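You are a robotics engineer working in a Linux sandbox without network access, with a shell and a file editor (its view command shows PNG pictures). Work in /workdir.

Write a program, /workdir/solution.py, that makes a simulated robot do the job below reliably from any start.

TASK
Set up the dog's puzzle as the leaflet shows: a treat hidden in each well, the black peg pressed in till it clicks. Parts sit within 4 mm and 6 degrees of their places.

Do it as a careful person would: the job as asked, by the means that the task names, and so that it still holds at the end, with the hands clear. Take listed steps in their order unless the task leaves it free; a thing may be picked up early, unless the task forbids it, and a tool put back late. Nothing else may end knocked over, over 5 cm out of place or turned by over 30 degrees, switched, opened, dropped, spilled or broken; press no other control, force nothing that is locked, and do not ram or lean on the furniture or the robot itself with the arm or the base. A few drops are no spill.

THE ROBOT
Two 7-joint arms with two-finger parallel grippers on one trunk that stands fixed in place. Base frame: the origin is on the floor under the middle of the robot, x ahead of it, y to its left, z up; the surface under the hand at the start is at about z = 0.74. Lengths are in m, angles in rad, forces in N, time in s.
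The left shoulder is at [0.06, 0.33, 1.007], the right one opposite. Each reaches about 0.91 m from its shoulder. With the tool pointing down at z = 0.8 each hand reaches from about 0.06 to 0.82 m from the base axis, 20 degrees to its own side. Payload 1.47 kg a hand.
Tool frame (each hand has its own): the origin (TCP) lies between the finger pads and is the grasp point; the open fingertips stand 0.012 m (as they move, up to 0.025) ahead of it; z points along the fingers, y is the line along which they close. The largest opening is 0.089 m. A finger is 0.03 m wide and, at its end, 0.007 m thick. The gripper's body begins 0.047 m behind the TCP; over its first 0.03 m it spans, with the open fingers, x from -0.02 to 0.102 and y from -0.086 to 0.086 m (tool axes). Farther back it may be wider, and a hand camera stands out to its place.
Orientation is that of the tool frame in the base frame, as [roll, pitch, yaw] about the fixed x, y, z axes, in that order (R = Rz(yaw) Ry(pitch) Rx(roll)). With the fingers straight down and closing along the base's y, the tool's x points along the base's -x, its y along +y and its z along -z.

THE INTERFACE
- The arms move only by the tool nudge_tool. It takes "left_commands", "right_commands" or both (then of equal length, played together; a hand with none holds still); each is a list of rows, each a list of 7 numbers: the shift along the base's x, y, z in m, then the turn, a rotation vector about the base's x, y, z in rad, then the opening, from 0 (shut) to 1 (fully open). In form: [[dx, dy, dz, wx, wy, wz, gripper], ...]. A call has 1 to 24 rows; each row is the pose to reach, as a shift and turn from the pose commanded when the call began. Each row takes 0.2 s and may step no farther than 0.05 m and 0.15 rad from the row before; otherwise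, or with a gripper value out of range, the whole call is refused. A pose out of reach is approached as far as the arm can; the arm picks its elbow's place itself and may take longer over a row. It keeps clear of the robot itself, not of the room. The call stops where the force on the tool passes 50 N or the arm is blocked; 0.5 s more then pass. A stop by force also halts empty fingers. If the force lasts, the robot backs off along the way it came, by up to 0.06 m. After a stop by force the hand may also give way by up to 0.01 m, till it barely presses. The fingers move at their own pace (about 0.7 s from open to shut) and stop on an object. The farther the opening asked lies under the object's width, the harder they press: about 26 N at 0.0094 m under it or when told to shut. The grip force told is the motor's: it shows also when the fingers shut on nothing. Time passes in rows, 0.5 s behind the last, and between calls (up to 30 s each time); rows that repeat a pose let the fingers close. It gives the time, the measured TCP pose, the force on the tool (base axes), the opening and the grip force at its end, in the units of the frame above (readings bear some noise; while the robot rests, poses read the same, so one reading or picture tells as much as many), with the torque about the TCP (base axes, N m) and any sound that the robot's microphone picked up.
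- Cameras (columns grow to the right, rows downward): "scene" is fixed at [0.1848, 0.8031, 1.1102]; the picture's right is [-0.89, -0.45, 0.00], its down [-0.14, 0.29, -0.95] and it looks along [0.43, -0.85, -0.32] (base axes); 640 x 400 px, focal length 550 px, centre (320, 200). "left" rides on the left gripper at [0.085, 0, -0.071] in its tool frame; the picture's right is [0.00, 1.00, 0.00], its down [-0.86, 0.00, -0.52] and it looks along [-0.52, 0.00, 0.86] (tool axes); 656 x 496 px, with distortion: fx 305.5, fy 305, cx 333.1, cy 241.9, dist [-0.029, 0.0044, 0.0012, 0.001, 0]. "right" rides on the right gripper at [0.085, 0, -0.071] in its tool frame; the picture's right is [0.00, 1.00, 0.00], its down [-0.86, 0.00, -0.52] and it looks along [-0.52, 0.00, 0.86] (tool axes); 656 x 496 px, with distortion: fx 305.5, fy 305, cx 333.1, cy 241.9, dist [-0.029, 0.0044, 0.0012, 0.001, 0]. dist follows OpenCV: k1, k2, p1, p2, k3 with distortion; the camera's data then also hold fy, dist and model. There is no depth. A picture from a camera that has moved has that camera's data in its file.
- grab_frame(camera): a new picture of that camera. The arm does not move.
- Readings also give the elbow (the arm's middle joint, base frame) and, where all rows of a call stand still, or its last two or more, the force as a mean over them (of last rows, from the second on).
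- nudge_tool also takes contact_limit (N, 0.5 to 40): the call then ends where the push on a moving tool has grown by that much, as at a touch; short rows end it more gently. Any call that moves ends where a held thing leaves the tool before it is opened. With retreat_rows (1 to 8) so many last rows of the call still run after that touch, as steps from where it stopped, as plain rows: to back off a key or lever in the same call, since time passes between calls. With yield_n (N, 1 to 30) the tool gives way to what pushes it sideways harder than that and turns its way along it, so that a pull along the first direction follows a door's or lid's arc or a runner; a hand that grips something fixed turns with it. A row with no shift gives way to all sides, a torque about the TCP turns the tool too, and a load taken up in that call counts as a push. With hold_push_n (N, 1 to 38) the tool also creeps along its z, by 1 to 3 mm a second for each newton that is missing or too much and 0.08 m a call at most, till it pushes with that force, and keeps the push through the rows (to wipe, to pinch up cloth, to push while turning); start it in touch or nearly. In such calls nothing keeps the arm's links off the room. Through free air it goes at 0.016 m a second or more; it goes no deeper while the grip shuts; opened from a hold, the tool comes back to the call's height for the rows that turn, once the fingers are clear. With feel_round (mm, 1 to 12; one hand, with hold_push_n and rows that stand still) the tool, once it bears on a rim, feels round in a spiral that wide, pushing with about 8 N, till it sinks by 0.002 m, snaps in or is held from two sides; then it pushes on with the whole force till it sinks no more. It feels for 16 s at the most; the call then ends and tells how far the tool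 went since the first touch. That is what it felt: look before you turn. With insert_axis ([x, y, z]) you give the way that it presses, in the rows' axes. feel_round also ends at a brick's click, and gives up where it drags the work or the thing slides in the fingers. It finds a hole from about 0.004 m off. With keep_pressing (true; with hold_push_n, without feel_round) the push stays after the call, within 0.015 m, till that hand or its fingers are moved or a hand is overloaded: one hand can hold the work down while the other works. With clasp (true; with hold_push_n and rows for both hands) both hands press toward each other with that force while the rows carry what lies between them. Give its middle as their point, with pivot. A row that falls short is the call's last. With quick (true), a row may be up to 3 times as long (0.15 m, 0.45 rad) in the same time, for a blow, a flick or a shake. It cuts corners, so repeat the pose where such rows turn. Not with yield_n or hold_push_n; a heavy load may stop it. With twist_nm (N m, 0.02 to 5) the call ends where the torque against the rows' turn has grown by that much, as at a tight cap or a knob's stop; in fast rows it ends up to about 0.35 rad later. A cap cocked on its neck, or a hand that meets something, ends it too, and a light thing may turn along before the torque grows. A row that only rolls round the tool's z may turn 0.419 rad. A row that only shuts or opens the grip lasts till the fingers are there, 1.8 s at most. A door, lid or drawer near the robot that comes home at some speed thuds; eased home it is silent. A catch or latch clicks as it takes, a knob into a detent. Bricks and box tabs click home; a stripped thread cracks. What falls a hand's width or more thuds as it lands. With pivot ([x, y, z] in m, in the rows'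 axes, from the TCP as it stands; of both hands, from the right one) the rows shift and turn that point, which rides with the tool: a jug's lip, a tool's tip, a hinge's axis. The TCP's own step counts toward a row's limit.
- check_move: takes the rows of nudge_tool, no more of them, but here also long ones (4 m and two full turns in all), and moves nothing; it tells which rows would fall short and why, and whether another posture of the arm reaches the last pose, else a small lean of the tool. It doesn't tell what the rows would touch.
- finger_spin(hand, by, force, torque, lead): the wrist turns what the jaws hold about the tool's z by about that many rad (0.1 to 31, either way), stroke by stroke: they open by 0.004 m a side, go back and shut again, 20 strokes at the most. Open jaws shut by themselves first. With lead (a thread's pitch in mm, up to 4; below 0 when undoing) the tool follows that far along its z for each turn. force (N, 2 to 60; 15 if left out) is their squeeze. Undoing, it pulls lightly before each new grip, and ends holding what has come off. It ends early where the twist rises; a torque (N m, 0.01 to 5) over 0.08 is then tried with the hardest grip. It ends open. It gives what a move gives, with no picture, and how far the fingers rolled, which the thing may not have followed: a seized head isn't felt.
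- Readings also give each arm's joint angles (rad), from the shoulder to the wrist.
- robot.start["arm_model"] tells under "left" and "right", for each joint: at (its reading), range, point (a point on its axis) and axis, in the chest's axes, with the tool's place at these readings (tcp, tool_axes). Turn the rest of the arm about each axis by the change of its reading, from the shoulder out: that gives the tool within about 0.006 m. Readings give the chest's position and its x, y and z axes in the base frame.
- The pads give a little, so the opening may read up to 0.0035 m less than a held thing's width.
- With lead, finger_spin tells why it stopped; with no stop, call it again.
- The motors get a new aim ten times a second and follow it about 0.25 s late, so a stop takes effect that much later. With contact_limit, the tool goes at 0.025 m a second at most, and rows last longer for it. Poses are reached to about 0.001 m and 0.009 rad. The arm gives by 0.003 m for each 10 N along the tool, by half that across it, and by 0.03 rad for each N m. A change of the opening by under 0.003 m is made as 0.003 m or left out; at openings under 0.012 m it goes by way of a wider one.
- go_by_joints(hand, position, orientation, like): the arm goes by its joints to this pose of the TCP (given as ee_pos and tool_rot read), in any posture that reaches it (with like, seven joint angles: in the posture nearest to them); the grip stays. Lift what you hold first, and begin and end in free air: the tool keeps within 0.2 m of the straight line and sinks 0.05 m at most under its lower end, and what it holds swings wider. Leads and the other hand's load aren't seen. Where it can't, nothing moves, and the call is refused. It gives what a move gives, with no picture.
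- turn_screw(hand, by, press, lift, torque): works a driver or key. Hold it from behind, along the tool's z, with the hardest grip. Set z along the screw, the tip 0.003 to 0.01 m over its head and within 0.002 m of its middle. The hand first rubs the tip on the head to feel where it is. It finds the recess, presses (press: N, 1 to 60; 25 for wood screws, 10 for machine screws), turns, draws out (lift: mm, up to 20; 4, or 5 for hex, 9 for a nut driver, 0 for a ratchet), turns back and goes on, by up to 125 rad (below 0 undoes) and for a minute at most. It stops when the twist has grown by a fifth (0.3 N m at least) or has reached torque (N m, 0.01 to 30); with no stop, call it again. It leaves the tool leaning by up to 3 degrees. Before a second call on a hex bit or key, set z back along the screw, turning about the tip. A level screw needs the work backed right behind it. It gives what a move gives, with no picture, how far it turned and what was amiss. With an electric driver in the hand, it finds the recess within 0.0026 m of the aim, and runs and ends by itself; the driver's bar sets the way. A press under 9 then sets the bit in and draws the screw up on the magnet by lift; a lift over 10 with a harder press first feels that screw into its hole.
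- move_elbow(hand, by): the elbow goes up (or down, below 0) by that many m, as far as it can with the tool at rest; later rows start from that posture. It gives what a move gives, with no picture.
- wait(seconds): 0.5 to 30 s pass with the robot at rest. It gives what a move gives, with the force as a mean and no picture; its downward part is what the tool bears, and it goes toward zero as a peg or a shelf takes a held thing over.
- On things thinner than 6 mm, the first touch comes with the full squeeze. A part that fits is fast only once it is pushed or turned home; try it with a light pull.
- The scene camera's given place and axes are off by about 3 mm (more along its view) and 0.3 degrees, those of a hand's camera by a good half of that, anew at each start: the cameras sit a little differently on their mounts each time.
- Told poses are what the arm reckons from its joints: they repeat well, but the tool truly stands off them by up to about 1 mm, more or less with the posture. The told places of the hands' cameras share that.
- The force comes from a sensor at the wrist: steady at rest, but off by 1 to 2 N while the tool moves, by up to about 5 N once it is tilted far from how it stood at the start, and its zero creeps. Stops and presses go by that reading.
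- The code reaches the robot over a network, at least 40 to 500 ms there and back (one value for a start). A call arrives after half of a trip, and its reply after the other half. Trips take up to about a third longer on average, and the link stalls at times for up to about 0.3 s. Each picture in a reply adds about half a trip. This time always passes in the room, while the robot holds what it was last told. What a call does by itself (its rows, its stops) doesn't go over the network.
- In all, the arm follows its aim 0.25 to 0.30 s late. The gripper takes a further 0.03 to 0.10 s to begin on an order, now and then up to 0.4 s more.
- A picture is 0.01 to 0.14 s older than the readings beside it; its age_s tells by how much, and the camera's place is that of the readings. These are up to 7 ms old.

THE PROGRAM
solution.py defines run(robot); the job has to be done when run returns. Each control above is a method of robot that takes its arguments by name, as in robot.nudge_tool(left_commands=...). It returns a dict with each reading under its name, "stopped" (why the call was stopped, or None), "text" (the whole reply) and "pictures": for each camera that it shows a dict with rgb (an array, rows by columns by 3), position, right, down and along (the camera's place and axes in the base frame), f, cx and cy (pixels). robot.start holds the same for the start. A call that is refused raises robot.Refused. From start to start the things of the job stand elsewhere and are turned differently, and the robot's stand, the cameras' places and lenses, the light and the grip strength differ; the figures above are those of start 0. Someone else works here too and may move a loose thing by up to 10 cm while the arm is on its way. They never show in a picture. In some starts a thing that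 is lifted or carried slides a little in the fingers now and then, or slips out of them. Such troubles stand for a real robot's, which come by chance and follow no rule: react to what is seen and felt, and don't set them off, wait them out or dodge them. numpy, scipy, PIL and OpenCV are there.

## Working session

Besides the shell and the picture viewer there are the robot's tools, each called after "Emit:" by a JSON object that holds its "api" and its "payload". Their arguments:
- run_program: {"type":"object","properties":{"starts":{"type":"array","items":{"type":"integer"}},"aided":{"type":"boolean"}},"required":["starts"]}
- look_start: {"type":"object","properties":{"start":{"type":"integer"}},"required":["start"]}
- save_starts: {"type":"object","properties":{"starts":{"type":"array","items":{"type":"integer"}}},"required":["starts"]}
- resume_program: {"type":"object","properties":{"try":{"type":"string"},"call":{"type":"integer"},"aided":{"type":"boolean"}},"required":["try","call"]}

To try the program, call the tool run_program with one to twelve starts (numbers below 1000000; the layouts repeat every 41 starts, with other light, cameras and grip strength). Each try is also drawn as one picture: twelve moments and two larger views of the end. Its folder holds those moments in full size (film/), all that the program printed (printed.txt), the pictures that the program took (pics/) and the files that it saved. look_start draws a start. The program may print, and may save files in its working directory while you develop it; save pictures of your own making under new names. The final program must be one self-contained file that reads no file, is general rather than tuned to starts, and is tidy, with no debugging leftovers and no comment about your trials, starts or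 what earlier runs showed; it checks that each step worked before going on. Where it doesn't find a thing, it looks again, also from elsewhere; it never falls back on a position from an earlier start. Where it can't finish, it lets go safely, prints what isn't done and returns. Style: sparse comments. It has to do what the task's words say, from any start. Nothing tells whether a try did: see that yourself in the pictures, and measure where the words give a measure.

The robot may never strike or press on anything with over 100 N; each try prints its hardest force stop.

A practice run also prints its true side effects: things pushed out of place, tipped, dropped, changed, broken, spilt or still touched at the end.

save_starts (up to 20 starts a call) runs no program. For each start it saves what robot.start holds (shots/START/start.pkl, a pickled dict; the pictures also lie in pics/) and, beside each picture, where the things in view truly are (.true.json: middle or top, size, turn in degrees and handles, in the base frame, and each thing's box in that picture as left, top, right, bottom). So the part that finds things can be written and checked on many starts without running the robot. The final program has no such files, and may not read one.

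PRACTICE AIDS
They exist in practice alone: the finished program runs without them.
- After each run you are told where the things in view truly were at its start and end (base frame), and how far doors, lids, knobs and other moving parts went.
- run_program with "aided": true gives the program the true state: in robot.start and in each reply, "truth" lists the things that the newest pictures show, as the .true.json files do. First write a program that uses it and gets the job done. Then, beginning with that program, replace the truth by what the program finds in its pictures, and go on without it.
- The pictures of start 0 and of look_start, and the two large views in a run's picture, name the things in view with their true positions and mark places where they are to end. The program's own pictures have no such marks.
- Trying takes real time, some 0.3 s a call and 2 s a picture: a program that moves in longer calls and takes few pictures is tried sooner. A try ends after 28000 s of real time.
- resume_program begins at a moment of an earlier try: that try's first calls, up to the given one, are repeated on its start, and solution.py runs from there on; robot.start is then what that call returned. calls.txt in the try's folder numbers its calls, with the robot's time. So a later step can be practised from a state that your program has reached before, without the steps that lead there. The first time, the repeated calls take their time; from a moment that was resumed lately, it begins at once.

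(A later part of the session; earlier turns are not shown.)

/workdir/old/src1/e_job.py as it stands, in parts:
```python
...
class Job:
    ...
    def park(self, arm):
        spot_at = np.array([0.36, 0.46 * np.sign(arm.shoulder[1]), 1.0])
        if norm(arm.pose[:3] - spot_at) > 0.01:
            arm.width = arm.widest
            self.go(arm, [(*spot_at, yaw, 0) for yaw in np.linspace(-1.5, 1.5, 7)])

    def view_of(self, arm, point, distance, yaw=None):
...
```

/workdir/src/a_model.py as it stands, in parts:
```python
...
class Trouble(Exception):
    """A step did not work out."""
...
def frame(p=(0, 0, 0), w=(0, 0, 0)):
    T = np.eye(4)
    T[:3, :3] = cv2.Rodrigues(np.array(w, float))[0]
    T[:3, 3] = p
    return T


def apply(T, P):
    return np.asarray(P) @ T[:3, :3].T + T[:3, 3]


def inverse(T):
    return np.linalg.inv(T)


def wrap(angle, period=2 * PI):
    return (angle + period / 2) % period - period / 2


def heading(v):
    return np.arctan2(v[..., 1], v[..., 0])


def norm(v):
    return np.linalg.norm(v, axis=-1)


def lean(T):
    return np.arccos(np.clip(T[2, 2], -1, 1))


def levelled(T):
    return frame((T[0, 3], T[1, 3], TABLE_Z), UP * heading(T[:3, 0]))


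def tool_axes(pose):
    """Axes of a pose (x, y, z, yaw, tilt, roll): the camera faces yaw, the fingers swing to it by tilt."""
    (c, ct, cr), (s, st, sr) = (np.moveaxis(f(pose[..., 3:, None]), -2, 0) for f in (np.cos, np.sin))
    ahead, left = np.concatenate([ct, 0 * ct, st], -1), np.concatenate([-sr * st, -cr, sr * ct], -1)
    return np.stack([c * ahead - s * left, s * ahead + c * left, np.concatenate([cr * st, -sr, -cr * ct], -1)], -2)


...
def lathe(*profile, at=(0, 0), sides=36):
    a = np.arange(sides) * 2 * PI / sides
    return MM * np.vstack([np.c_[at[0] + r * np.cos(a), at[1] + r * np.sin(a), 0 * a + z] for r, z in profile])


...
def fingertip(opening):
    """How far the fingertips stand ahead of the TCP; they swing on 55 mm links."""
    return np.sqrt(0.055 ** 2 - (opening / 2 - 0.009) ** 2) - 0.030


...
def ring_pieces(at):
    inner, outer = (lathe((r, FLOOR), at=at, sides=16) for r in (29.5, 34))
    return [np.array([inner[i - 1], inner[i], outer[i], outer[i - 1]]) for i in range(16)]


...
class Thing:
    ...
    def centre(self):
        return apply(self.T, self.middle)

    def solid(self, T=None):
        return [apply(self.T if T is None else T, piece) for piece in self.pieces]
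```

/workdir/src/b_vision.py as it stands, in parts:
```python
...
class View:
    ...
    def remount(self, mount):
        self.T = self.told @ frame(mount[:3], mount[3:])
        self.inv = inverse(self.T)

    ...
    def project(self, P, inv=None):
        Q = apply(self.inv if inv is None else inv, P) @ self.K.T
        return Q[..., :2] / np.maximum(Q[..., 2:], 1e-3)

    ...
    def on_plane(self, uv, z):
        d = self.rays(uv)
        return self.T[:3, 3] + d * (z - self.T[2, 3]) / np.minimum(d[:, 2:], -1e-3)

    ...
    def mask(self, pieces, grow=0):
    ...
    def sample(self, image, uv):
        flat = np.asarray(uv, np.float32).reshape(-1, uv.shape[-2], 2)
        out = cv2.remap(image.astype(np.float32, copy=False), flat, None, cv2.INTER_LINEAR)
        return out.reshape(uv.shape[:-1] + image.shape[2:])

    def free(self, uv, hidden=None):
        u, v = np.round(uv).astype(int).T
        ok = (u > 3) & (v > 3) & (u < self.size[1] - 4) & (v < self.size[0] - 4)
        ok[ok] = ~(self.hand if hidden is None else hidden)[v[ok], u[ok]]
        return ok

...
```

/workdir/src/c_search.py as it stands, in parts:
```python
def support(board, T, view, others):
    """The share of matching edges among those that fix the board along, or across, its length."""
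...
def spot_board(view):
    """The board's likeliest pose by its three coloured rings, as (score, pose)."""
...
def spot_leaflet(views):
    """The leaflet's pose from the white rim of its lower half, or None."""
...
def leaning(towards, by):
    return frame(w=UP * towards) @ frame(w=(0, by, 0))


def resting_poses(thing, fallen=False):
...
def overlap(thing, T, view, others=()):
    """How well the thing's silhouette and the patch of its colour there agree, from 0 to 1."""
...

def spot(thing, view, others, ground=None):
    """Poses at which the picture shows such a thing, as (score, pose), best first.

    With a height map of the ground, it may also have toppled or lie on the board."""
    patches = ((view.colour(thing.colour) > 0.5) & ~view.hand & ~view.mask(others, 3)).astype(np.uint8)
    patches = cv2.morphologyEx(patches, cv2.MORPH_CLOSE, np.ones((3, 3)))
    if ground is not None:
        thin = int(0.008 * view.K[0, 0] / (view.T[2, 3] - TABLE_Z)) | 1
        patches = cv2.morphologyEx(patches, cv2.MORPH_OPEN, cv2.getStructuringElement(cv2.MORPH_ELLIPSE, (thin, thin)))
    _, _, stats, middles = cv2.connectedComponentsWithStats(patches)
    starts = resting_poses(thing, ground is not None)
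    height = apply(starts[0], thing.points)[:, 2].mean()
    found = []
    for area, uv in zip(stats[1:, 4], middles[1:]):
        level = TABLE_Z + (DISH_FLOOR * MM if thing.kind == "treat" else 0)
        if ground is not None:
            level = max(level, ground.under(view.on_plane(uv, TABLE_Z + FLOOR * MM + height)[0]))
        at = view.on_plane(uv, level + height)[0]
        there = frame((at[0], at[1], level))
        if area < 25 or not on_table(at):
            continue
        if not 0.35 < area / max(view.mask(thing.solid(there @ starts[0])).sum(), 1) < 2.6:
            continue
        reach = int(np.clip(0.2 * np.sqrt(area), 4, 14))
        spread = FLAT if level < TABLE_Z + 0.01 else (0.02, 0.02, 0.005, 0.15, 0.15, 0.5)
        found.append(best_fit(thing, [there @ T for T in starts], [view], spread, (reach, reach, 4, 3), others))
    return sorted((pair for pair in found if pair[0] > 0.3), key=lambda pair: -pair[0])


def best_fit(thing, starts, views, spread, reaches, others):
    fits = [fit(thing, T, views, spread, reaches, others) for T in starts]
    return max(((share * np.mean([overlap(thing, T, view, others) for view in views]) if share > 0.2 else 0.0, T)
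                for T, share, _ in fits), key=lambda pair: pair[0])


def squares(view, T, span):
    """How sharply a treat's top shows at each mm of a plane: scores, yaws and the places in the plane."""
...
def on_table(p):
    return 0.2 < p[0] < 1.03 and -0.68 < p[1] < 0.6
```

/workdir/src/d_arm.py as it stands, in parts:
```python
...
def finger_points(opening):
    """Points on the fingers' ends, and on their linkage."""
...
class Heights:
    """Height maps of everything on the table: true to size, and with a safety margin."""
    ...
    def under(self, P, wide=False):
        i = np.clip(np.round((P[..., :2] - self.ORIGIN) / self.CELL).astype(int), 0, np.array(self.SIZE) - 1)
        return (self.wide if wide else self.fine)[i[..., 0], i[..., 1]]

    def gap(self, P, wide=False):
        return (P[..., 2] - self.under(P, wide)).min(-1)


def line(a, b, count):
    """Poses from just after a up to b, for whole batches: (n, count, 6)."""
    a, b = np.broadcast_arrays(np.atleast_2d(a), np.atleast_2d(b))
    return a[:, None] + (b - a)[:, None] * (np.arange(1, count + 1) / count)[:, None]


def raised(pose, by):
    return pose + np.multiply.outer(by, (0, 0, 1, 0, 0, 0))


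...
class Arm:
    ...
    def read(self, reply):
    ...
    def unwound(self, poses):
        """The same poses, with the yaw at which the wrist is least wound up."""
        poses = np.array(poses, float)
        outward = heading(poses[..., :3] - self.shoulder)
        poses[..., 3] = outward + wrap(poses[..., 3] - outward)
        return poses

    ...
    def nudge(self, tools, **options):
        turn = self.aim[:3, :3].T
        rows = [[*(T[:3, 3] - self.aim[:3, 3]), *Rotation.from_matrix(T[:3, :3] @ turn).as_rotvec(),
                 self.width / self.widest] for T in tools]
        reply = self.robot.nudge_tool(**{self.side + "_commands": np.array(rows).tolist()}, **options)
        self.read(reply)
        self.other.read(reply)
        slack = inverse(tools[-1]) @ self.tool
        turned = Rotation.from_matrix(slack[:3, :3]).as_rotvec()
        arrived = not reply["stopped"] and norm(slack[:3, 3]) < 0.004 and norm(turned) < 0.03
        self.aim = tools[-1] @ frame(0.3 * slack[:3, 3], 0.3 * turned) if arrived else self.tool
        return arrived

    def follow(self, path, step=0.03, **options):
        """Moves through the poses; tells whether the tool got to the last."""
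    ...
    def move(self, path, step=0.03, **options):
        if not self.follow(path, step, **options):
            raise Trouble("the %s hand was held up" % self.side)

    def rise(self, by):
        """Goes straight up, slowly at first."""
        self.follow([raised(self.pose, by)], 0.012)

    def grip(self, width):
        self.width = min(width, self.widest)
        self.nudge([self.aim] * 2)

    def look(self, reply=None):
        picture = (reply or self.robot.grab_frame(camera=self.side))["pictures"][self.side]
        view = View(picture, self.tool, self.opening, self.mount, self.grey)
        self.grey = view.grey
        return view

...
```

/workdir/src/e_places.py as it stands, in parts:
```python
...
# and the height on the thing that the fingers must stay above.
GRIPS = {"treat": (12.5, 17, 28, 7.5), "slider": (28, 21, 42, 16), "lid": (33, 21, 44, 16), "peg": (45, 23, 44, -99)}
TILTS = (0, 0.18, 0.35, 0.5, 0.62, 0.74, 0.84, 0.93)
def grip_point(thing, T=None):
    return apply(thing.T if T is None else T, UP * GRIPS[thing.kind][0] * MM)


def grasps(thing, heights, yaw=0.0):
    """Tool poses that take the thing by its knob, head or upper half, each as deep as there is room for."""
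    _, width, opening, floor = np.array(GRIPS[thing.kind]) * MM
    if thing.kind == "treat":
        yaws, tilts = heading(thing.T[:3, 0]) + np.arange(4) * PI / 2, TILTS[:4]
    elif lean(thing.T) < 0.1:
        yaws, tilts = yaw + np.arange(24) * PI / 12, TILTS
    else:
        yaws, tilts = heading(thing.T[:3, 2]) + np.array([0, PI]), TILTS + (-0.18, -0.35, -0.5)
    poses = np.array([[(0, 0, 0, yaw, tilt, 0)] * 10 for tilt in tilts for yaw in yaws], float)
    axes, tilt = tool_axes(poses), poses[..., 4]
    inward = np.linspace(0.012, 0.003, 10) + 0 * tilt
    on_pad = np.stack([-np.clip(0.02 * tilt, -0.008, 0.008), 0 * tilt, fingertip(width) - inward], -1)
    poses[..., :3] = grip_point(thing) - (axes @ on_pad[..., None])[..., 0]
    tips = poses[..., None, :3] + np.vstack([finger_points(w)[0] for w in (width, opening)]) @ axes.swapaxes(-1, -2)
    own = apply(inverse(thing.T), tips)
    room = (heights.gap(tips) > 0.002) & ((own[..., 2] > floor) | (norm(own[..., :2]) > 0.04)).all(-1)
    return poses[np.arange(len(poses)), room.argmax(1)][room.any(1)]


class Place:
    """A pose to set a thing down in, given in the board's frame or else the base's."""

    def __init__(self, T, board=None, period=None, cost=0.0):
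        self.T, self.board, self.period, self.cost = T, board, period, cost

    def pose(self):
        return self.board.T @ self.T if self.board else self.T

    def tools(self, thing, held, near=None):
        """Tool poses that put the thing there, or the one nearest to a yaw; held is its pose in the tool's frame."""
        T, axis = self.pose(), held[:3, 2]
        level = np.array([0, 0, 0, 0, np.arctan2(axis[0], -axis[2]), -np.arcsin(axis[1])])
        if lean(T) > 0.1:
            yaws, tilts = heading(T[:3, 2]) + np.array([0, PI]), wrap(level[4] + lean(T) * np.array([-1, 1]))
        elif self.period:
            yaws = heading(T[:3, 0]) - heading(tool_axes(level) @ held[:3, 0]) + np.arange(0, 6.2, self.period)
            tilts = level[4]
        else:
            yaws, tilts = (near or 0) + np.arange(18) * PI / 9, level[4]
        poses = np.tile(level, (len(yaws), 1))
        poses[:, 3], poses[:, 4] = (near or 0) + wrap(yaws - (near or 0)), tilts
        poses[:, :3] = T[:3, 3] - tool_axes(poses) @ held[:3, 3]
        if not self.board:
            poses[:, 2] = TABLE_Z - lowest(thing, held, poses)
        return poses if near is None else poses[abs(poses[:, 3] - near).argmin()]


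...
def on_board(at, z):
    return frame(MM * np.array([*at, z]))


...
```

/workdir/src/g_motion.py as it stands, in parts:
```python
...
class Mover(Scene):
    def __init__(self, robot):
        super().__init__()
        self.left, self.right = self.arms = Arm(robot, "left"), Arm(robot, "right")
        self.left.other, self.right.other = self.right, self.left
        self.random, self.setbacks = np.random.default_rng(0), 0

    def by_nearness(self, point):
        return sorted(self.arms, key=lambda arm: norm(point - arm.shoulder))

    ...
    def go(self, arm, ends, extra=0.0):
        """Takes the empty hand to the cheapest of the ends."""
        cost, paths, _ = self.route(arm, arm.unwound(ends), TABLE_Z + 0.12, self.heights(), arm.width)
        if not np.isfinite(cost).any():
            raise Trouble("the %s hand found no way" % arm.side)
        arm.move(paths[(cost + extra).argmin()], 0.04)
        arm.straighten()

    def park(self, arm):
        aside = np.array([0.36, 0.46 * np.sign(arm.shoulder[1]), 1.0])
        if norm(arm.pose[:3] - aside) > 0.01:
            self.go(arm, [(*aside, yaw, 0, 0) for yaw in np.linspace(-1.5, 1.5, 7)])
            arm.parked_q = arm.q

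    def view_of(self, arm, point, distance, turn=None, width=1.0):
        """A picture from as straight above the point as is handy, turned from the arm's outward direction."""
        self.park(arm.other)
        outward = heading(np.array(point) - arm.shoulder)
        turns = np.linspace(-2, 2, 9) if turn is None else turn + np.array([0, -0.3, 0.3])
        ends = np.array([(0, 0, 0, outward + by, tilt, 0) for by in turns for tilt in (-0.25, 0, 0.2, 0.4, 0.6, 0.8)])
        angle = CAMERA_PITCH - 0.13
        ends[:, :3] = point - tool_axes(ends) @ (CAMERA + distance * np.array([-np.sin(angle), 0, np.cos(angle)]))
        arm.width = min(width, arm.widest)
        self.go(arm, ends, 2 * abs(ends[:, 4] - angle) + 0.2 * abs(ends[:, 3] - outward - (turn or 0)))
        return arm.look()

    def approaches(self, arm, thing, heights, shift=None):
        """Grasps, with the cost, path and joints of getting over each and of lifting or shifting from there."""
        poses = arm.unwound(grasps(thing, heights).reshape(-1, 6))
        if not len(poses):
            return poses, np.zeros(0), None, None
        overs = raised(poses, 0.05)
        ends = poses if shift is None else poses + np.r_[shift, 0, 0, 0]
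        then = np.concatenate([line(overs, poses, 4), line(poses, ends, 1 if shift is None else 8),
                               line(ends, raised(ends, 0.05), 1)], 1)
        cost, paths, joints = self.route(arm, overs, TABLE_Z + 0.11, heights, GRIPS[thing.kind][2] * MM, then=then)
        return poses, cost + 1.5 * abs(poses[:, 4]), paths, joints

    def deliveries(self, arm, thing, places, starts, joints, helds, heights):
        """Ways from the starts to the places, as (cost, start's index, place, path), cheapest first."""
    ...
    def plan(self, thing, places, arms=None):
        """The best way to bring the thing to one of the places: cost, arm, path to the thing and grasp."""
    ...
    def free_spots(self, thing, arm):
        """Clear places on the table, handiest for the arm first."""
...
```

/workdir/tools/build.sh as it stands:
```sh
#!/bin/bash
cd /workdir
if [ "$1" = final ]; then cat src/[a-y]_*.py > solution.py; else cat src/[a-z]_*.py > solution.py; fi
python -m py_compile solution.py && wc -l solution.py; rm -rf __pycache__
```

View /workdir/view/a.png

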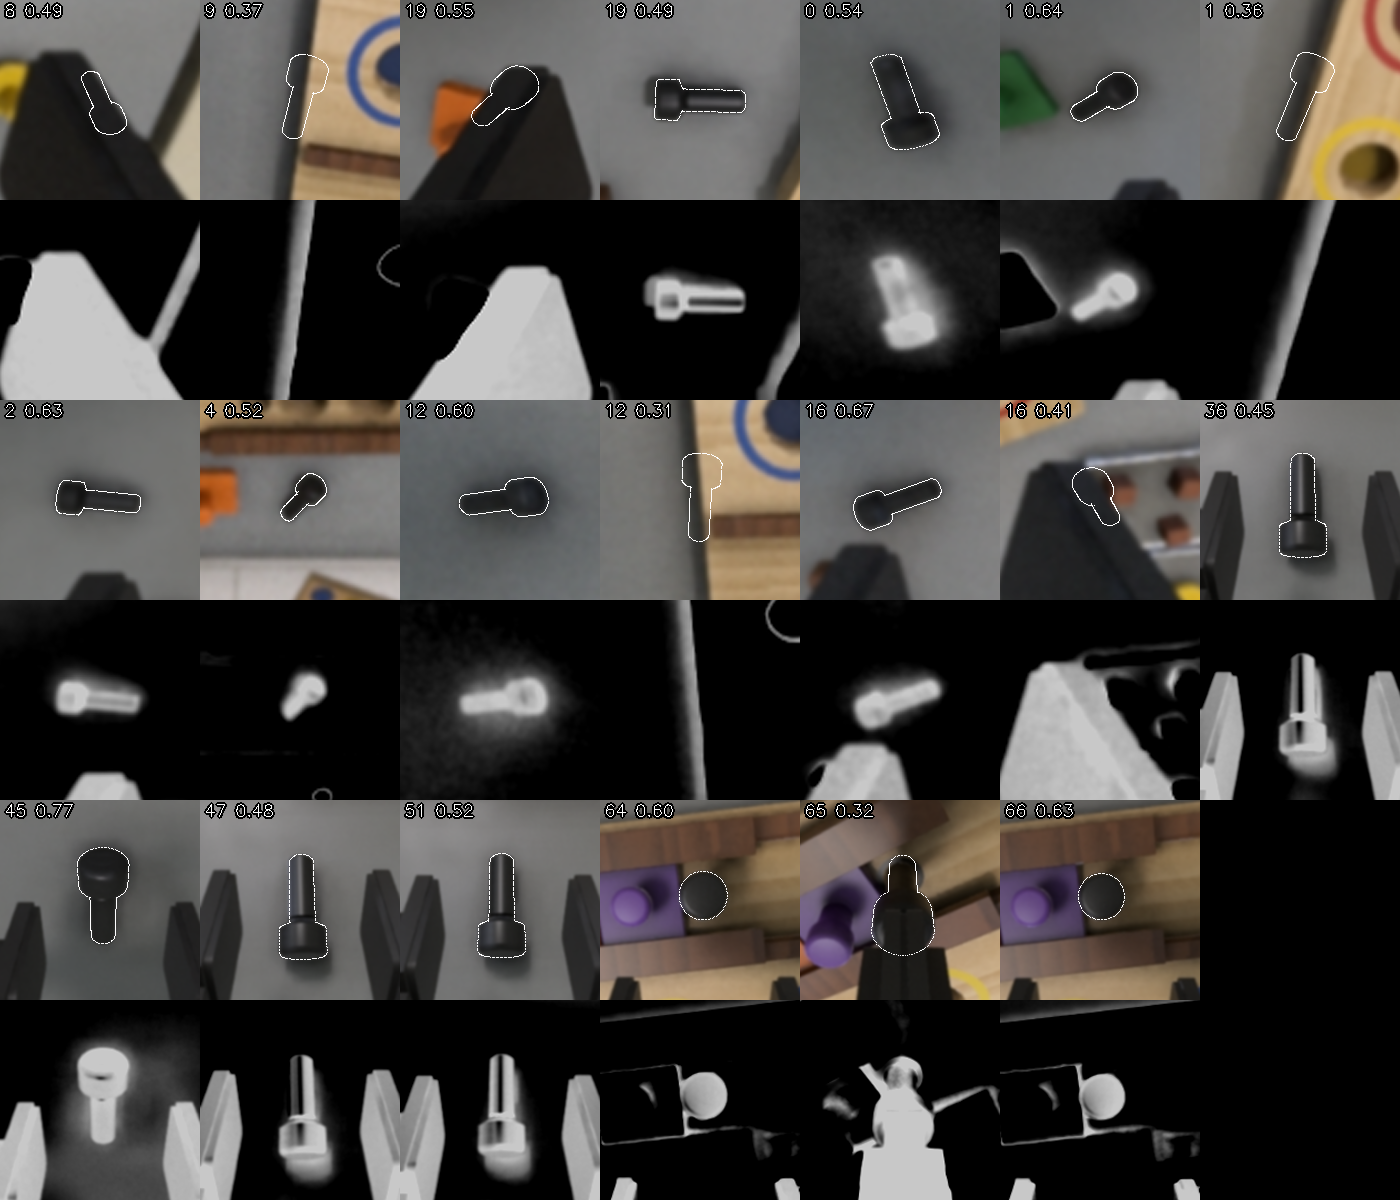

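```bash
cd /workdir; python - <<'E'
def sub(path, old, new, count=1):
    s=open(path).read(); assert old in s, (path, old[:50]); open(path,'w').write(s.replace(old,new,count))
c='src/c_search.py'
sub(c,'''        spread = FLAT if level < TABLE_Z + 0.01 else (0.02, 0.02, 0.005, 0.15, 0.15, 0.5)
        found.append(best_fit(thing, [there @ T for T in starts], [view], spread, (reach, reach, 4, 3), others))
''','''        spread = FLAT if level < TABLE_Z + 0.01 else (0.02, 0.02, 0.005, 0.15, 0.15, 0.5)
        score, T = best_fit(thing, [there @ T for T in starts], [view], spread, (reach, reach, 4, 3), others)
        found.append((score * in_sight(thing, T, view, hidden), T))
''')
sub(c,'''    patches = ((view.colour(thing.colour) > 0.5) & ~view.hand & ~view.mask(others, 3)).astype(np.uint8)
''','''    hidden = view.hand | view.mask(others, 3)
    patches = ((view.colour(thing.colour) > 0.5) & ~hidden).astype(np.uint8)
''')
sub(c,'''def spot(thing, view, others, ground=None):''','''def in_sight(thing, T, view, hidden):
    return view.free(view.project(apply(T, thing.points)), hidden).mean()


def spot(thing, view, others, ground=None):''')
sub(c,"if area < 25 or not on_table(at):","if area < 25 or not on_table(at):")
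sub(c,'''    fits = [fit(thing, T, views, spread, reaches, others) for T in starts]
''','''    fits = [fit(thing, T, views, spread, reaches, others) for T in starts]
''')
d='src/d_arm.py'
sub(d,'''        reply = self.robot.nudge_tool(**{self.side + "_commands": np.array(rows).tolist()}, **options)
        self.read(reply)
''','''        reply = self.robot.nudge_tool(**{self.side + "_commands": np.array(rows).tolist()}, **options)
        self.read(reply)
''')
sub(d,'''    def look(self, reply=None):''','''    def push(self, force, rows, **options):
        """Bears straight down for a while; tells whether that made a sound."""
        self.nudge([self.aim] * rows, hold_push_n=force, insert_axis=[0, 0, -1], **options)
        self.aim = self.tool
        return bool(self.reply.get("heard"))

    def look(self, reply=None):''')
e='src/e_places.py'
s=open(e).read()
i,j=s.index('def grasps('),s.index('class Place:')
s=s[:i]+'''def grasps(thing, heights, yaw=0.0):
    """Tool poses that take the thing by its knob, head or upper half."""
    if thing.kind == "treat":
        square = heading(thing.T[:3, 0]) + np.arange(4) * PI / 2
        poses = deepest(thing, heights, square, TILTS[:4])
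        for askew in (0, 0.2, 0.4, 0.6, 0.78):
            if not len(poses):
                poses = np.vstack([deepest(thing, heights, np.r_[square - askew, square + askew], TILTS[:3], aside)
                                   for aside in MM * np.array([0, -4, 4, -8, 8, -11, 11])])
        return poses
    if lean(thing.T) < 0.1:
        return deepest(thing, heights, yaw + np.arange(24) * PI / 12, TILTS)
    return deepest(thing, heights, heading(thing.T[:3, 2]) + np.array([0, PI]), TILTS + (-0.18, -0.35, -0.5))


def deepest(thing, heights, yaws, tilts, aside=0.0):
    """For each yaw and tilt the deepest grasp that there is room for, if any."""
    _, width, opening, floor = np.array(GRIPS[thing.kind]) * MM
    poses = np.array([[(0, 0, 0, yaw, tilt, 0)] * 12 for tilt in tilts for yaw in yaws], float)
    axes, tilt = tool_axes(poses), poses[..., 4]
    inward = np.linspace(0.012, 0.001, 12) + 0 * tilt
    on_pad = np.stack([aside - np.clip(0.02 * tilt, -0.008, 0.008), 0 * tilt, fingertip(width) - inward], -1)
    poses[..., :3] = grip_point(thing) - (axes @ on_pad[..., None])[..., 0]
    tips = poses[..., None, :3] + np.vstack([finger_points(w)[0] for w in (width, opening)]) @ axes.swapaxes(-1, -2)
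    own = apply(inverse(thing.T), tips)
    room = (heights.gap(tips) > 0.002) & ((own[..., 2] > floor) | (norm(own[..., :2]) > 0.04)).all(-1)
    return poses[np.arange(len(poses)), room.argmax(1)][room.any(1)]


'''+s[j:]
s=s.replace('"treat": (12.5, 17, 28, 7.5)','"treat": (12.5, 17, 30, 6.5)')
open(e,'w').write(s)
g='src/g_motion.py'
sub(g,'''    def view_of(self, arm, point, distance, turn=None, width=1.0):
        """A picture from as straight above the point as is handy, turned from the arm's outward direction."""
''','''    def view_of(self, arm, point, distance, turn=None, slant=0.0):
        """A picture of the point, about so far slanted from above and so turned from the arm's outward direction."""
''')
sub(g,'''        arm.width = min(width, arm.widest)
        self.go(arm, ends, 2 * abs(ends[:, 4] - angle) + 0.2 * abs(ends[:, 3] - outward - (turn or 0)))
''','''        arm.width = arm.widest
        self.go(arm, ends, 3 * abs(ends[:, 4] + slant - angle) + 0.2 * abs(ends[:, 3] - outward - (turn or 0)))
''')
sub(g,'''        poses = arm.unwound(grasps(thing, heights).reshape(-1, 6))
''','''        poses = arm.unwound(grasps(thing, heights))
''')
E
cat > src/f_scene.py <<'E'


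# ---------------------------------------------------------------- what is where

SURE = {"treat": 0.4, "slider": 0.45, "lid": 0.5, "peg": 0.33, "block": 0.5}
# How far a thing may shift and turn in the fingers, along and about the tool's axes.
PLAY = {"treat": (0.0015, 0.0002, 0.0015, 0.002, 0.02, 0.002), "slider": (0.003, 0.001, 0.003, 0.08, 0.04, 0.08),
        "lid": (0.003, 0.001, 0.003, 0.08, 0.04, 0.08), "peg": (0.001, 0.0007, 0.001, 0.05, 0.03, 0.05)}


def new_treat():
    return Thing("treat", "treat", "brown")


class Scene:
    def __init__(self):
        self.board = Thing("board", "board", "timber")
        self.leaflet = Thing("leaflet", "leaflet", "paper")
        self.block = Thing("peg block", "block", "brown")
        self.peg = Thing("peg", "peg", "black")
        self.sliders = {c: Thing(c + " slider", "slider", c) for c in CHANNEL_WELLS}
        self.lids = {c: Thing(c + " lid", "lid", c) for c in ROUND_WELLS}
        self.parts = [*self.sliders.values(), *self.lids.values(), self.peg]
        self.treats, self.dish = [], []
        self.riding = {}        # what lies on the board, with its pose there

    def things(self, *but):
        every = [self.board, self.leaflet, self.block, *self.parts, *self.treats]
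        return [thing for thing in every if thing.T is not None and thing not in but]

    def heights(self, *but):
        return Heights(self.things(*but))

    def solids(self, *but):
        return [piece for thing in self.things(*but) for piece in thing.solid()]

    def point(self, at, z):
        return apply(self.board.T, MM * np.array([*at, z]))

    def over_board(self, p):
        return (abs(apply(inverse(self.board.T), p)[:2]) < (0.15, 0.095)).all()

    def lookalikes(self, thing):
        """A lid's ring on the board has the lid's colour."""
        if thing.kind != "lid":
            return []
        return [apply(self.board.T, piece) for piece in ring_pieces(ROUND_WELLS[thing.colour])]

    def in_front(self, thing, view, T):
        """Pieces of other things that may hide part of this one or be taken for it."""
        eye, middle = view.T[:3, 3], apply(T, thing.middle)
        pieces = [piece for piece in self.solids(thing, self.board, self.leaflet)
                  if norm(piece.mean(0) - eye) < norm(middle - eye)]
        if self.over_board(middle) and apply(T, thing.points)[:, 2].min() < TABLE_Z + (FLOOR + 4) * MM:
            pieces += [apply(self.board.T, rail) for rail in RAILS]
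        return pieces + self.lookalikes(thing)

    def record(self, thing, T):
        thing.T, thing.missing = T, False
        self.riding.pop(thing, None)
        if self.over_board(thing.centre):
            self.riding[thing] = inverse(self.board.T) @ T

    def set_board(self, T):
        self.board.T = T
        for thing, pose in self.riding.items():
            thing.T = T @ pose

    def track_board(self, view):
        others = self.solids(self.board, self.leaflet)
        spread = (0.004, 0.004, 0.0007, 0.001, 0.001, 0.02)
        T = fit(self.board, levelled(self.board.T), [view], spread, (10, 6, 3, 3), others)[0]
        self.board.missing = support(self.board, T, view, others) < 0.42
        if not self.board.missing:
            self.set_board(T)
        return not self.board.missing

    def seek_board(self, view):
        score, T = spot_board(view)
        if score > 0.6:
            self.set_board(T)
        return score > 0.6 and self.track_board(view)

    def check_board(self, view):
        if not self.track_board(view):
            raise Trouble("the board is not where it was")

    def note(self, view, but=None):
        """Records the loose things that the picture shows on the table."""
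        backdrop = self.solids(self.block, *self.parts, *self.treats)
        for thing in self.parts + [self.block]:
            if thing in self.riding or thing is but:
                continue
            for score, T in spot(thing, view, backdrop)[:1]:
                moved = thing.T is not None and 0.01 < norm(apply(T, thing.middle) - thing.centre) < 0.13
                if score > thing.score or (moved and score > SURE[thing.kind] + 0.15):
                    thing.score, thing.T = score, T
        others = self.solids(*self.treats)
        for treat in [treat for treat in self.treats if treat is not but and treat not in self.riding]:
            if in_sight(treat, treat.T, view, view.hand | view.mask(others, 3)) == 1:
                if overlap(treat, treat.T, view) < 0.1:
                    self.treats.remove(treat)
        for score, T in spot(new_treat(), view, others):
            same = [treat for treat in self.treats if norm(treat.T[:2, 3] - T[:2, 3]) < 0.018]
            if not same and score > 0.5:
                same = [new_treat()]
                self.treats += same
            if same and score > same[0].score:
                same[0].score, same[0].T = score, T

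    def note_strays(self, view):
        """Records a treat that lies on the board, where its colour doesn't tell it from the wood."""
        plane = self.board.T @ on_board((0, 0), FLOOR + 7 + TREAT_HEIGHT)
        scores, yaws, places = squares(view, plane, (150, 95))
        uv = view.project(apply(plane, places))
        hidden = view.mask(self.solids(self.board), 10) | cv2.dilate(view.hand.astype(np.uint8), np.ones((25, 25)))
        for at in WELLS.values():
            hidden |= view.mask([apply(self.board.T, lathe((15, WELL_FLOOR), (15, FLOOR), at=at))])
        scores *= view.free(uv.reshape(-1, 2), hidden > 0).reshape(scores.shape)
        scores *= view.sample(cv2.blur(view.colour("brown"), (11, 11)), uv) > 0.4
        k = np.unravel_index(scores.argmax(), scores.shape)
        if scores[k] > 0.22:
            level = Heights([self.board, *self.riding]).under(view.on_plane(uv[k], plane[2, 3])[0])
            level = max(level, TABLE_Z + FLOOR * MM)
            top = view.on_plane(uv[k], level + TREAT_HEIGHT * MM)[0]
            self.treats.append(new_treat())
            self.record(self.treats[-1], frame((*top[:2], level), UP * (heading(plane[:3, 0]) + yaws[k])))

    def holds_treat(self, view, colour):
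        plane = self.board.T @ on_board(WELLS[colour], WELL_FLOOR + TREAT_HEIGHT)
        scores, _, places = squares(view, plane, (7, 7))
        return scores[norm(places) < 0.0072].max() > 0.3

    def sight(self, thing, view, spread=FLAT):
        """Measures a thing that should show in the picture; tells whether it does."""
        if thing.kind == "treat" and thing in self.riding:
            top = frame(UP * TREAT_HEIGHT * MM)
            scores, yaws, places = squares(view, thing.T @ top, (8, 8))
            k = np.unravel_index(scores.argmax(), scores.shape)
            seen, T = scores[k] > 0.15, thing.T @ frame(places[k], UP * yaws[k])
        else:
            about = frame(thing.centre)
            turn = 0 if thing in self.riding else {"slider": PI / 2, "peg": PI, "treat": PI / 4}.get(thing.kind, 0)
            starts = [about @ frame(w=UP * by) @ inverse(about) @ thing.T for by in {0, turn}]
            others = self.in_front(thing, view, thing.T)
            score, T = best_fit(thing, starts, [view], spread, (12, 8, 5, 3, 3), others)
            seen = score > SURE[thing.kind]
        if seen:
            self.record(thing, T)
        thing.missing = not seen
        return seen

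    def sight_load(self, arm, view):
        """Measures how the held thing sits in the fingers."""
        thing = arm.load
        about = view.tool @ frame(grip_point(thing, arm.held))
        fits = [fit(thing, about @ frame(w=(0, pitch, 0)) @ inverse(about) @ view.tool @ arm.held, [view],
                    PLAY[thing.kind], (14, 10, 6, 4, 3, 2), self.lookalikes(thing), about) for pitch in (0, -0.2, 0.2)]
        T, share, _ = fits[np.argmax([share - handicap for (_, share, _), handicap in zip(fits, (0, 0.1, 0.1))])]
        if share > (0.4 if thing.kind == "peg" else 0.55):
            arm.held = inverse(view.tool) @ T
        thing.T = arm.tool @ arm.held

    def offset(self, thing, home):
        """A thing's shift from a pose on the board, in the board's axes."""
        return (inverse(self.board.T @ home) @ thing.T)[:3, 3]
E
cat > src/h_job.py <<'E'


# ---------------------------------------------------------------- looking round

LOOKOUTS = [(0.45, 0.22), (0.78, 0.22), (0.78, -0.3), (0.45, -0.35), (0.55, -0.05), (0.4, 0.42), (0.6, -0.52)]


class Seeker(Mover):
    def __init__(self, robot):
        super().__init__(robot)
        self.filled = set()

    def lookouts(self, first=()):
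        for point, distance in [*first, *(((x, y, TABLE_Z), 0.36) for x, y in LOOKOUTS)]:
            try:
                yield self.view_of(self.by_nearness(np.array(point))[0], point, distance)
            except Trouble:
                continue

    def handiest(self, point):
        """The arm that is at work near the point, or else the nearer one."""
        return min(self.arms, key=lambda arm: norm(point - arm.shoulder) + 2 * min(norm(point - arm.pose[:3]), 0.25))

    def survey(self):
        views = [arm.look(self.robot.start) for arm in self.arms]
        self.leaflet.T = spot_leaflet(views)
        self.board.T = max(map(spot_board, views), key=lambda pair: pair[0])[1]
        for arm in self.arms:
            self.park(arm)
        self.find_board()
        for arm in (self.right, self.left):
            self.calibrate(arm)
        for view, arm in zip(views, self.arms):
            view.remount(arm.mount)
            self.note(view)
        for view in self.lookouts():
            views.append(view)
            self.note(view)
            sure = all(thing.score > SURE[thing.kind] + 0.1 for thing in self.parts + [self.block])
            if sure and len(self.treats) >= len(WELLS):
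                break
        T = spot_leaflet(views)
        if T is not None:
            self.leaflet.T = fit(self.leaflet, T, views, (0.02, 0.02, 0, 0, 0, 0.05))[0]
        self.dish = [treat.centre for treat in self.treats]

    def find_board(self):
        if not any(map(self.seek_board, self.lookouts([] if self.board.T is None else [(self.board.centre, 0.33)]))):
            raise Trouble("the board was not found")

    def calibrate(self, arm):
        views = [self.view_of(arm, self.board.centre, 0.24, turn, slant)
                 for turn, slant in ((-1.5, 0), (0, 0.6), (0, 0), (1.5, 0))]
        mount, match = calibrate(self.board, views)
        if match < 0.55:
            raise Trouble("the board could not be measured")
        arm.mount = mount
        self.check_board(views[2])

    def locate(self, thing):
        """Finds a thing that has been moved or has fallen, however it lies."""
        first = [] if thing.T is None else [(np.r_[thing.centre[:2], TABLE_Z + 0.02], d) for d in (0.24, 0.36)]
        self.riding.pop(thing, None)
        thing.T = None
        for view in self.lookouts(first):
            others = self.solids(self.board) + self.lookalikes(thing)
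            for _, T in spot(thing, view, others, Heights([self.board]))[:3]:
                if self.examine(thing, T):
                    return
        raise Trouble("the %s was not found" % thing.name)

    def examine(self, thing, T):
        """Measures a thing in any pose from two sides; tells whether it is there."""
        middle = apply(T, thing.middle)
        arm = self.handiest(middle)
        views = [self.view_of(arm, middle, 0.2, turn, 0.4) for turn in (-1.3, 1.3)]
        others = [piece for view in views for piece in self.in_front(thing, view, T)]
        starts = [frame(middle - apply(S, thing.middle)) @ S for S in resting_poses(thing, True)]
        score, level = best_fit(thing, starts, views, LEVEL, (16, 12, 8, 5, 3, 3), others)
        better, askew = best_fit(thing, [T, level] + starts, views, LOOSE, (16, 12, 8, 5, 3, 3), others)
        score, T = (better, askew) if better > score + 0.08 else (score, level)
        if score > SURE[thing.kind]:
            self.record(thing, T)
            thing.score = 1.0
        return score > SURE[thing.kind]

    def check_well(self, colour):
        point = self.point(WELLS[colour], FLOOR)
        view = self.view_of(self.handiest(point), point, 0.17)
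        self.check_board(view)
        if self.holds_treat(view, colour):
            self.filled.add(colour)
        return colour in self.filled

    def count_treats(self):
        """Looks for the treats that are not accounted for: in the wells, on the board and on the table."""
        lost = [treat.centre for treat in self.treats if treat.missing]
        for treat in [treat for treat in self.treats if treat.missing]:
            self.treats.remove(treat)
            self.riding.pop(treat, None)
        for p in lost:
            away = {c: norm(self.point(at, FLOOR)[:2] - p[:2]) for c, at in WELLS.items() if c not in self.filled}
            for colour in sorted(away, key=away.get):
                if away[colour] < 0.15 and len(self.treats) + len(self.filled) < len(WELLS):
                    self.check_well(colour)
        spots = [np.r_[p[:2], TABLE_Z + 0.03] for p in lost] + [self.point((x, 20), FLOOR) for x in (-75, 75)]
        views = self.lookouts([(point, 0.24) for point in spots])
        while len(self.treats) + len(self.filled) < len(WELLS):
            view = next(views, None)
            if view is None:
                return any([self.check_well(colour) for colour in WELLS if colour not in self.filled])
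            self.note(view)
            if len(self.treats) + len(self.filled) < len(WELLS) and view.T[2, 3] < TABLE_Z + 0.3:
                self.note_strays(view)


# ---------------------------------------------------------------- taking and setting down

# How far over its place, in mm, a thing is just clear of the board.
CLEAR = {"treat": 9, "slider": 13, "lid": 11, "peg": 19}


class Handler(Seeker):
    def take(self, arm, thing, path, grasp):
        """Closes the fingers on the thing."""
        _, width, opening, _ = np.array(GRIPS[thing.kind]) * MM
        self.park(arm.other)
        arm.width = opening
        arm.move(path, 0.04)
        view = arm.look()
        if not self.sight(thing, view):
            raise Trouble("the %s is not where it was" % thing.name)
        self.note(view, thing)
        poses = grasps(thing, self.heights(thing), grasp[3])
        poses[:, 3] = grasp[3] + wrap(poses[:, 3] - grasp[3])
        change = norm((poses - grasp) / (0.02, 0.02, 0.02, 0.5, 0.12, 1))
        if not len(poses) or change.min() > 1:
            raise Trouble("the %s has shifted" % thing.name)
        grasp = poses[change.argmin()]
        arm.move([raised(grasp, 0.045), raised(grasp, 0.022)], 0.015)
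        arm.follow([grasp], 0.004, contact_limit=4)
        thing.missing = True
        if norm(arm.pose[:3] - grasp[:3]) > 0.003:
            raise Trouble("the fingers did not get down to the %s" % thing.name)
        arm.grip(0)
        if abs(arm.opening - width + 0.0015) > 0.004:
            raise Trouble("the fingers did not close on the %s" % thing.name)
        held = inverse(arm.tool) @ thing.T
        if thing.kind == "treat":
            held = held @ frame(w=UP * -wrap(heading(held[1, 1::-1] * (1, -1)), PI / 2))
        arm.load, arm.held, thing.missing = thing, frame((0, -grip_point(thing, held)[1], 0)) @ held, False
        self.riding.pop(thing, None)

    def carry(self, arm, path, step=0.03, **options):
        """Moves with a load; tells whether the tool got to the end."""
        arrived = arm.follow(path, step, **options)
        thing = arm.load
        thing.T = arm.tool @ arm.held
        if not arrived:
            arm.grip(0)
        if arm.opening < (GRIPS[thing.kind][1] - 7) * MM:
            arm.load, thing.missing = None, True
            raise Trouble("the %s slipped out of the fingers" % thing.name)
        return arrived

    def release(self, arm):
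        thing, arm.load = arm.load, None
        self.record(thing, arm.tool @ arm.held)
        arm.grip((GRIPS[thing.kind][1] + 7) * MM)
        arm.rise(0.06)

    def hover(self, arm, places):
        """Carries the load over the handiest of the places and measures both; returns the place and the tool's goal."""
        thing = arm.load
        for _ in range(2):
            ways = self.deliveries(arm, thing, places, arm.pose[None], arm.q[None], [arm.held], self.heights(thing))
            if not ways:
                raise Trouble("there is no way to bring the %s" % thing.name)
            _, _, place, path = ways[0]
            if not self.carry(arm, [*path[:20], raised(path[-1], (CLEAR[thing.kind] + 22) * MM)]):
                raise Trouble("the %s hand was held up" % arm.side)
            view = arm.look()
            self.sight_load(arm, view)
            if not place.board or self.track_board(view):
                return place, place.tools(thing, arm.held, path[-1][3])
            self.carry(arm, [raised(arm.pose, 0.16)])
            if not self.seek_board(arm.look()):
                break
        raise Trouble("the board is not where it was")

    def set_down(self, arm, places):
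        thing = arm.load
        place, goal = self.hover(arm, places)
        clear = CLEAR[thing.kind] * MM if place.board else 0.008
        for attempt in range(3):
            self.carry(arm, [raised(goal, arm.pose[2] - goal[2]), raised(goal, clear)], 0.01)
            self.carry(arm, [raised(goal, 0 if place.board else -0.001)], 0.002, contact_limit=4)
            if arm.pose[2] - goal[2] > 0.003 and place.board and (thing.kind == "peg" or attempt):
                arm.push(8, 3, feel_round=4)
                self.carry(arm, [arm.pose])
            if arm.pose[2] - goal[2] < (0.007 if thing.kind == "peg" or not place.board else 0.003):
                return self.release(arm)
            self.carry(arm, [raised(arm.pose, goal[2] + clear + 0.02 - arm.pose[2])], 0.005)
            view = arm.look()
            self.sight_load(arm, view)
            if place.board:
                self.check_board(view)
            goal = place.tools(thing, arm.held, goal[3])
        raise Trouble("the %s would not go down" % thing.name)

    def bring(self, thing, place):
        """Brings a thing to a place, by way of the table where one grasp won't do; returns the arm."""
        for _ in range(3):
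            if thing.T is None or thing.missing:
                self.locate(thing)
            places = [place]
            cost, arm, path, grasp = self.plan(thing, places)
            if cost > 6:
                stages = self.stages(thing, place)
                staged = self.plan(thing, stages) if stages and min(s.cost for s in stages) < cost - 1 else (np.inf,)
                if np.isfinite(staged[0]):
                    places, (cost, arm, path, grasp) = stages, staged
            if arm is None:
                break
            self.take(arm, thing, path, grasp)
            self.carry(arm, [raised(arm.pose, 0.03)], 0.01)
            if thing.kind == "peg":
                self.sight_load(arm, arm.look())
            self.set_down(arm, places)
            if places[0] is place:
                return arm
            thing.missing = lean(thing.T) > 0.1 and thing.kind != "peg"
        thing.missing = True
        raise Trouble("there is no way to bring the %s" % thing.name)

    def back_off(self):
        """Sets down what is held and lifts the hands clear."""
        for arm in self.arms:
            thing = arm.load
            if thing:
                turns = [leaning(k * PI / 4, PEG_LEAN) for k in range(8)] if thing.kind == "peg" else [np.eye(4)]
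                try:
                    self.set_down(arm, [Place(frame(at) @ T) for at in self.free_spots(thing, arm) for T in turns])
                except Trouble:
                    if arm.load:
                        arm.follow([raised(arm.pose, TABLE_Z - arm.pose[2])], 0.003, contact_limit=4)
                        self.release(arm)
                thing.missing = True
            if arm.pose[2] < TABLE_Z + 0.11:
                if arm.width < arm.opening - 0.003:
                    arm.grip(arm.opening + 0.008)
                arm.rise(TABLE_Z + 0.12 - arm.pose[2])


# ---------------------------------------------------------------- the leaflet's steps

# The sliders end a little deeper than their wells' middles, which leaves the peg room.
SLIDER_HOMES = {c: on_board((x, CHANNEL_Y), FLOOR) for c, x in zip(CHANNEL_WELLS, (-110.3, -59.6, -8.8))}
LID_HOMES = {c: on_board(at, FLOOR - 7) for c, at in ROUND_WELLS.items()}


class Job(Handler):
    def __init__(self, robot):
        super().__init__(robot)
        self.locked = False

    def fill(self, wells):
        """Drops a treat into one of the wells, the farthest first so that none is carried over a full one."""
        if len(self.filled) + sum(not treat.missing for treat in self.treats) < len(WELLS):
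            self.count_treats()
        empty = [colour for colour in wells if colour not in self.filled]
        if not empty:
            return
        if not self.treats:
            raise Trouble("there is no treat left")
        treat = min(self.treats, key=lambda treat: (treat not in self.riding, norm(treat.centre - self.board.centre)))
        if treat not in self.riding and all(norm(treat.centre - p) > 0.006 for p in self.dish):
            treat.missing = not self.examine(treat, treat.T)
            if treat.missing:
                raise Trouble("a treat is not where it was")
        colour = max(empty, key=lambda colour: norm(self.point(WELLS[colour], FLOOR) - treat.centre))
        self.bring(treat, Place(on_board(WELLS[colour], FLOOR - 5), self.board, PI / 2))
        treat.missing = True
        if not self.check_well(colour):
            raise Trouble("no treat shows in the %s well" % colour)
        self.treats.remove(treat)
        self.riding.pop(treat)

    def in_channel(self, slider):
        along, across, up = self.offset(slider, SLIDER_HOMES[slider.colour])
        skew = wrap(heading(slider.T[:3, 0]) - heading(self.board.T[:3, 0]), PI)
        return abs(across) < 0.004 and abs(up) < 0.005 and lean(slider.T) < 0.1 and abs(skew) < 0.2 and along < 0.26

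    def slide(self, slider):
        home = SLIDER_HOMES[slider.colour]
        for _ in range(5):
            if slider.T is None or slider.missing:
                self.locate(slider)
            if slider not in self.riding or not self.in_channel(slider):
                self.bring(slider, Place(on_board(BAY, FLOOR), self.board, PI))
            elif abs(self.offset(slider, home)[0]) > 0.002:
                self.shift(slider, home)
            else:
                return
        raise Trouble("the %s is not in its place" % slider.name)

    def shift(self, slider, home):
        """Moves a slider along the channel by its knob."""
        heights, way = self.heights(slider), -self.offset(slider, home)[0] * self.board.T[:3, 0]
        for arm in sorted(self.arms, key=lambda arm: arm is not self.handiest(slider.centre)):
            poses, cost, paths, _ = self.approaches(arm, slider, heights, way)
            if np.isfinite(cost).any():
                break
        else:
            raise Trouble("there is no way to shift the %s" % slider.name)
        self.take(arm, slider, paths[cost.argmin()], poses[cost.argmin()])
        slider.T = arm.tool @ arm.held
        way = np.r_[self.board.T[:2, :2] @ -self.offset(slider, home)[:2], 0.0005, 0, 0, 0]
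        for part in line(arm.pose, arm.pose + way, 3)[0]:
            if not self.carry(arm, [part], 0.005, contact_limit=6):
                break
        self.release(arm)
        view = self.view_of(arm, slider.centre, 0.16)
        self.check_board(view)
        if not self.sight(slider, view):
            raise Trouble("the %s does not show in the channel" % slider.name)

    def in_hole(self):
        off = apply(inverse(self.board.T), self.peg.centre)[:2] / MM - PEG_HOLE
        return norm(off) < 6 and lean(self.peg.T) < 0.3

    def lock(self):
        if self.peg.T is None or self.peg.missing:
            self.locate(self.peg)
        if not self.in_hole():
            self.bring(self.peg, Place(on_board(PEG_HOLE, PEG_LOOSE + 1), self.board))
            self.record(self.peg, self.board.T @ on_board(PEG_HOLE, PEG_LOOSE))
        arm = self.handiest(self.peg.centre)
        view = self.view_of(arm, self.peg.centre, 0.16)
        self.check_board(view)
        if not (self.sight(self.peg, view) and self.in_hole()):
            self.peg.missing = True
            raise Trouble("the peg is not in its hole")
        self.press(arm)

    def press(self, arm):
        """Presses the peg home with the shut fingers."""
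        ends = np.array([(0, 0, 0, yaw, tilt, 0) for yaw in np.arange(12) * PI / 6 for tilt in TILTS[:5]])
        tip = np.c_[-0.013 * (ends[:, 4] > 0), 0 * ends[:, 4], 0 * ends[:, 4] + fingertip(0)]
        top = self.point(PEG_HOLE, PEG_LOOSE + PEG_LENGTH)
        ends[:, :3] = top + 0.018 * UP - (tool_axes(ends) @ tip[..., None])[..., 0]
        arm.width = 0
        self.go(arm, ends, 6 * ends[:, 4])
        arm.follow([raised(arm.pose, -0.031)], 0.003, contact_limit=3)

        def standing():
            """How far the peg, felt by the fingers, stands above its home."""
            return apply(arm.tool, finger_points(0)[0])[:, 2].min() - top[2] + (PEG_LOOSE - PEG_HOME) * MM

        heard = False
        for force in (14, 26, 34, 38):
            if standing() > 0.003:
                heard |= arm.push(force, 8, yield_n=2)
        for _ in range(3):
            if standing() > 0.003 and arm.force[2] < 44:
                arm.push(38, 5, yield_n=2, keep_pressing=True)
        left = standing()
        arm.rise(0.06)
        if not (abs(left) < 0.0025 or (heard and abs(left) < 0.004)):
            self.peg.missing = left < 0
            raise Trouble("the peg did not click in")
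        self.record(self.peg, self.board.T @ on_board(PEG_HOLE, PEG_HOME))
        self.locked = True

    def seated(self, lid):
        return not lid.missing and norm(self.offset(lid, LID_HOMES[lid.colour])) < 0.0035 and lean(lid.T) < 0.1

    def cover(self, lid):
        view = self.bring(lid, Place(LID_HOMES[lid.colour], self.board)).look()
        self.check_board(view)
        if not (self.sight(lid, view) and self.seated(lid)):
            lid.missing = True
            raise Trouble("the %s does not sit in its ring" % lid.name)

    def inspect(self):
        """Looks the board over once more and marks the parts that are not in their places."""
        for x in (-70, 70):
            point = self.point((x, 0), FLOOR)
            view = self.view_of(self.handiest(point), point, 0.2)
            self.check_board(view)
            for part in self.parts:
                if part in self.riding and (self.riding[part][0, 3] < -0.03) == (x < 0):
                    self.sight(part, view)

    def insist(self, step, *args):
        for self.setbacks in range(8):
            try:
                if self.board.missing:
                    self.find_board()
                return step(*args)
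            except (Trouble, self.robot.Refused) as trouble:
                print("Trying again:", trouble)
                self.back_off()
        raise Trouble("too many setbacks")

    def undone(self):
        """The steps still to do, in the leaflet's order."""
        steps = []
        if not self.filled >= set(CHANNEL_WELLS):
            steps.append(("treats in the channel", self.fill, CHANNEL_WELLS))
        for slider in self.sliders.values():
            home = SLIDER_HOMES[slider.colour]
            if slider.missing or slider not in self.riding or norm(self.offset(slider, home)[:2]) > 0.003:
                steps.append((slider.name, self.slide, slider))
        if not self.locked:
            steps.append(("peg", self.lock))
        if not self.filled >= set(ROUND_WELLS):
            steps.append(("treats in the ringed wells", self.fill, ROUND_WELLS))
        for lid in self.lids.values():
            if lid not in self.riding or not self.seated(lid):
                steps.append((lid.name, self.cover, lid))
        return steps

    def work(self):
        self.insist(self.survey)
        for _ in range(24):
            if not self.undone():
                self.insist(self.inspect)
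            if not self.undone():
                return
            self.insist(*self.undone()[0][1:])


def run(robot):
    job = Job(robot)
    try:
        job.work()
    except (Trouble, robot.Refused) as trouble:
        print("Stopped:", trouble)
    for arm in job.arms:
        try:
            job.back_off()
            job.park(arm)
        except (Trouble, robot.Refused) as trouble:
            print("The %s hand stays where it is:" % arm.side, trouble)
    left = [step[0] for step in job.undone()]
    print("Not done: " + ", ".join(left) if left else "The puzzle is set up.")
E
sed -i 's/        self.left, self.right = self.arms = Arm/        self.robot = robot\n        self.left, self.right = self.arms = Arm/' src/g_motion.py; tools/build.sh
```

```text
1662 solution.py
```

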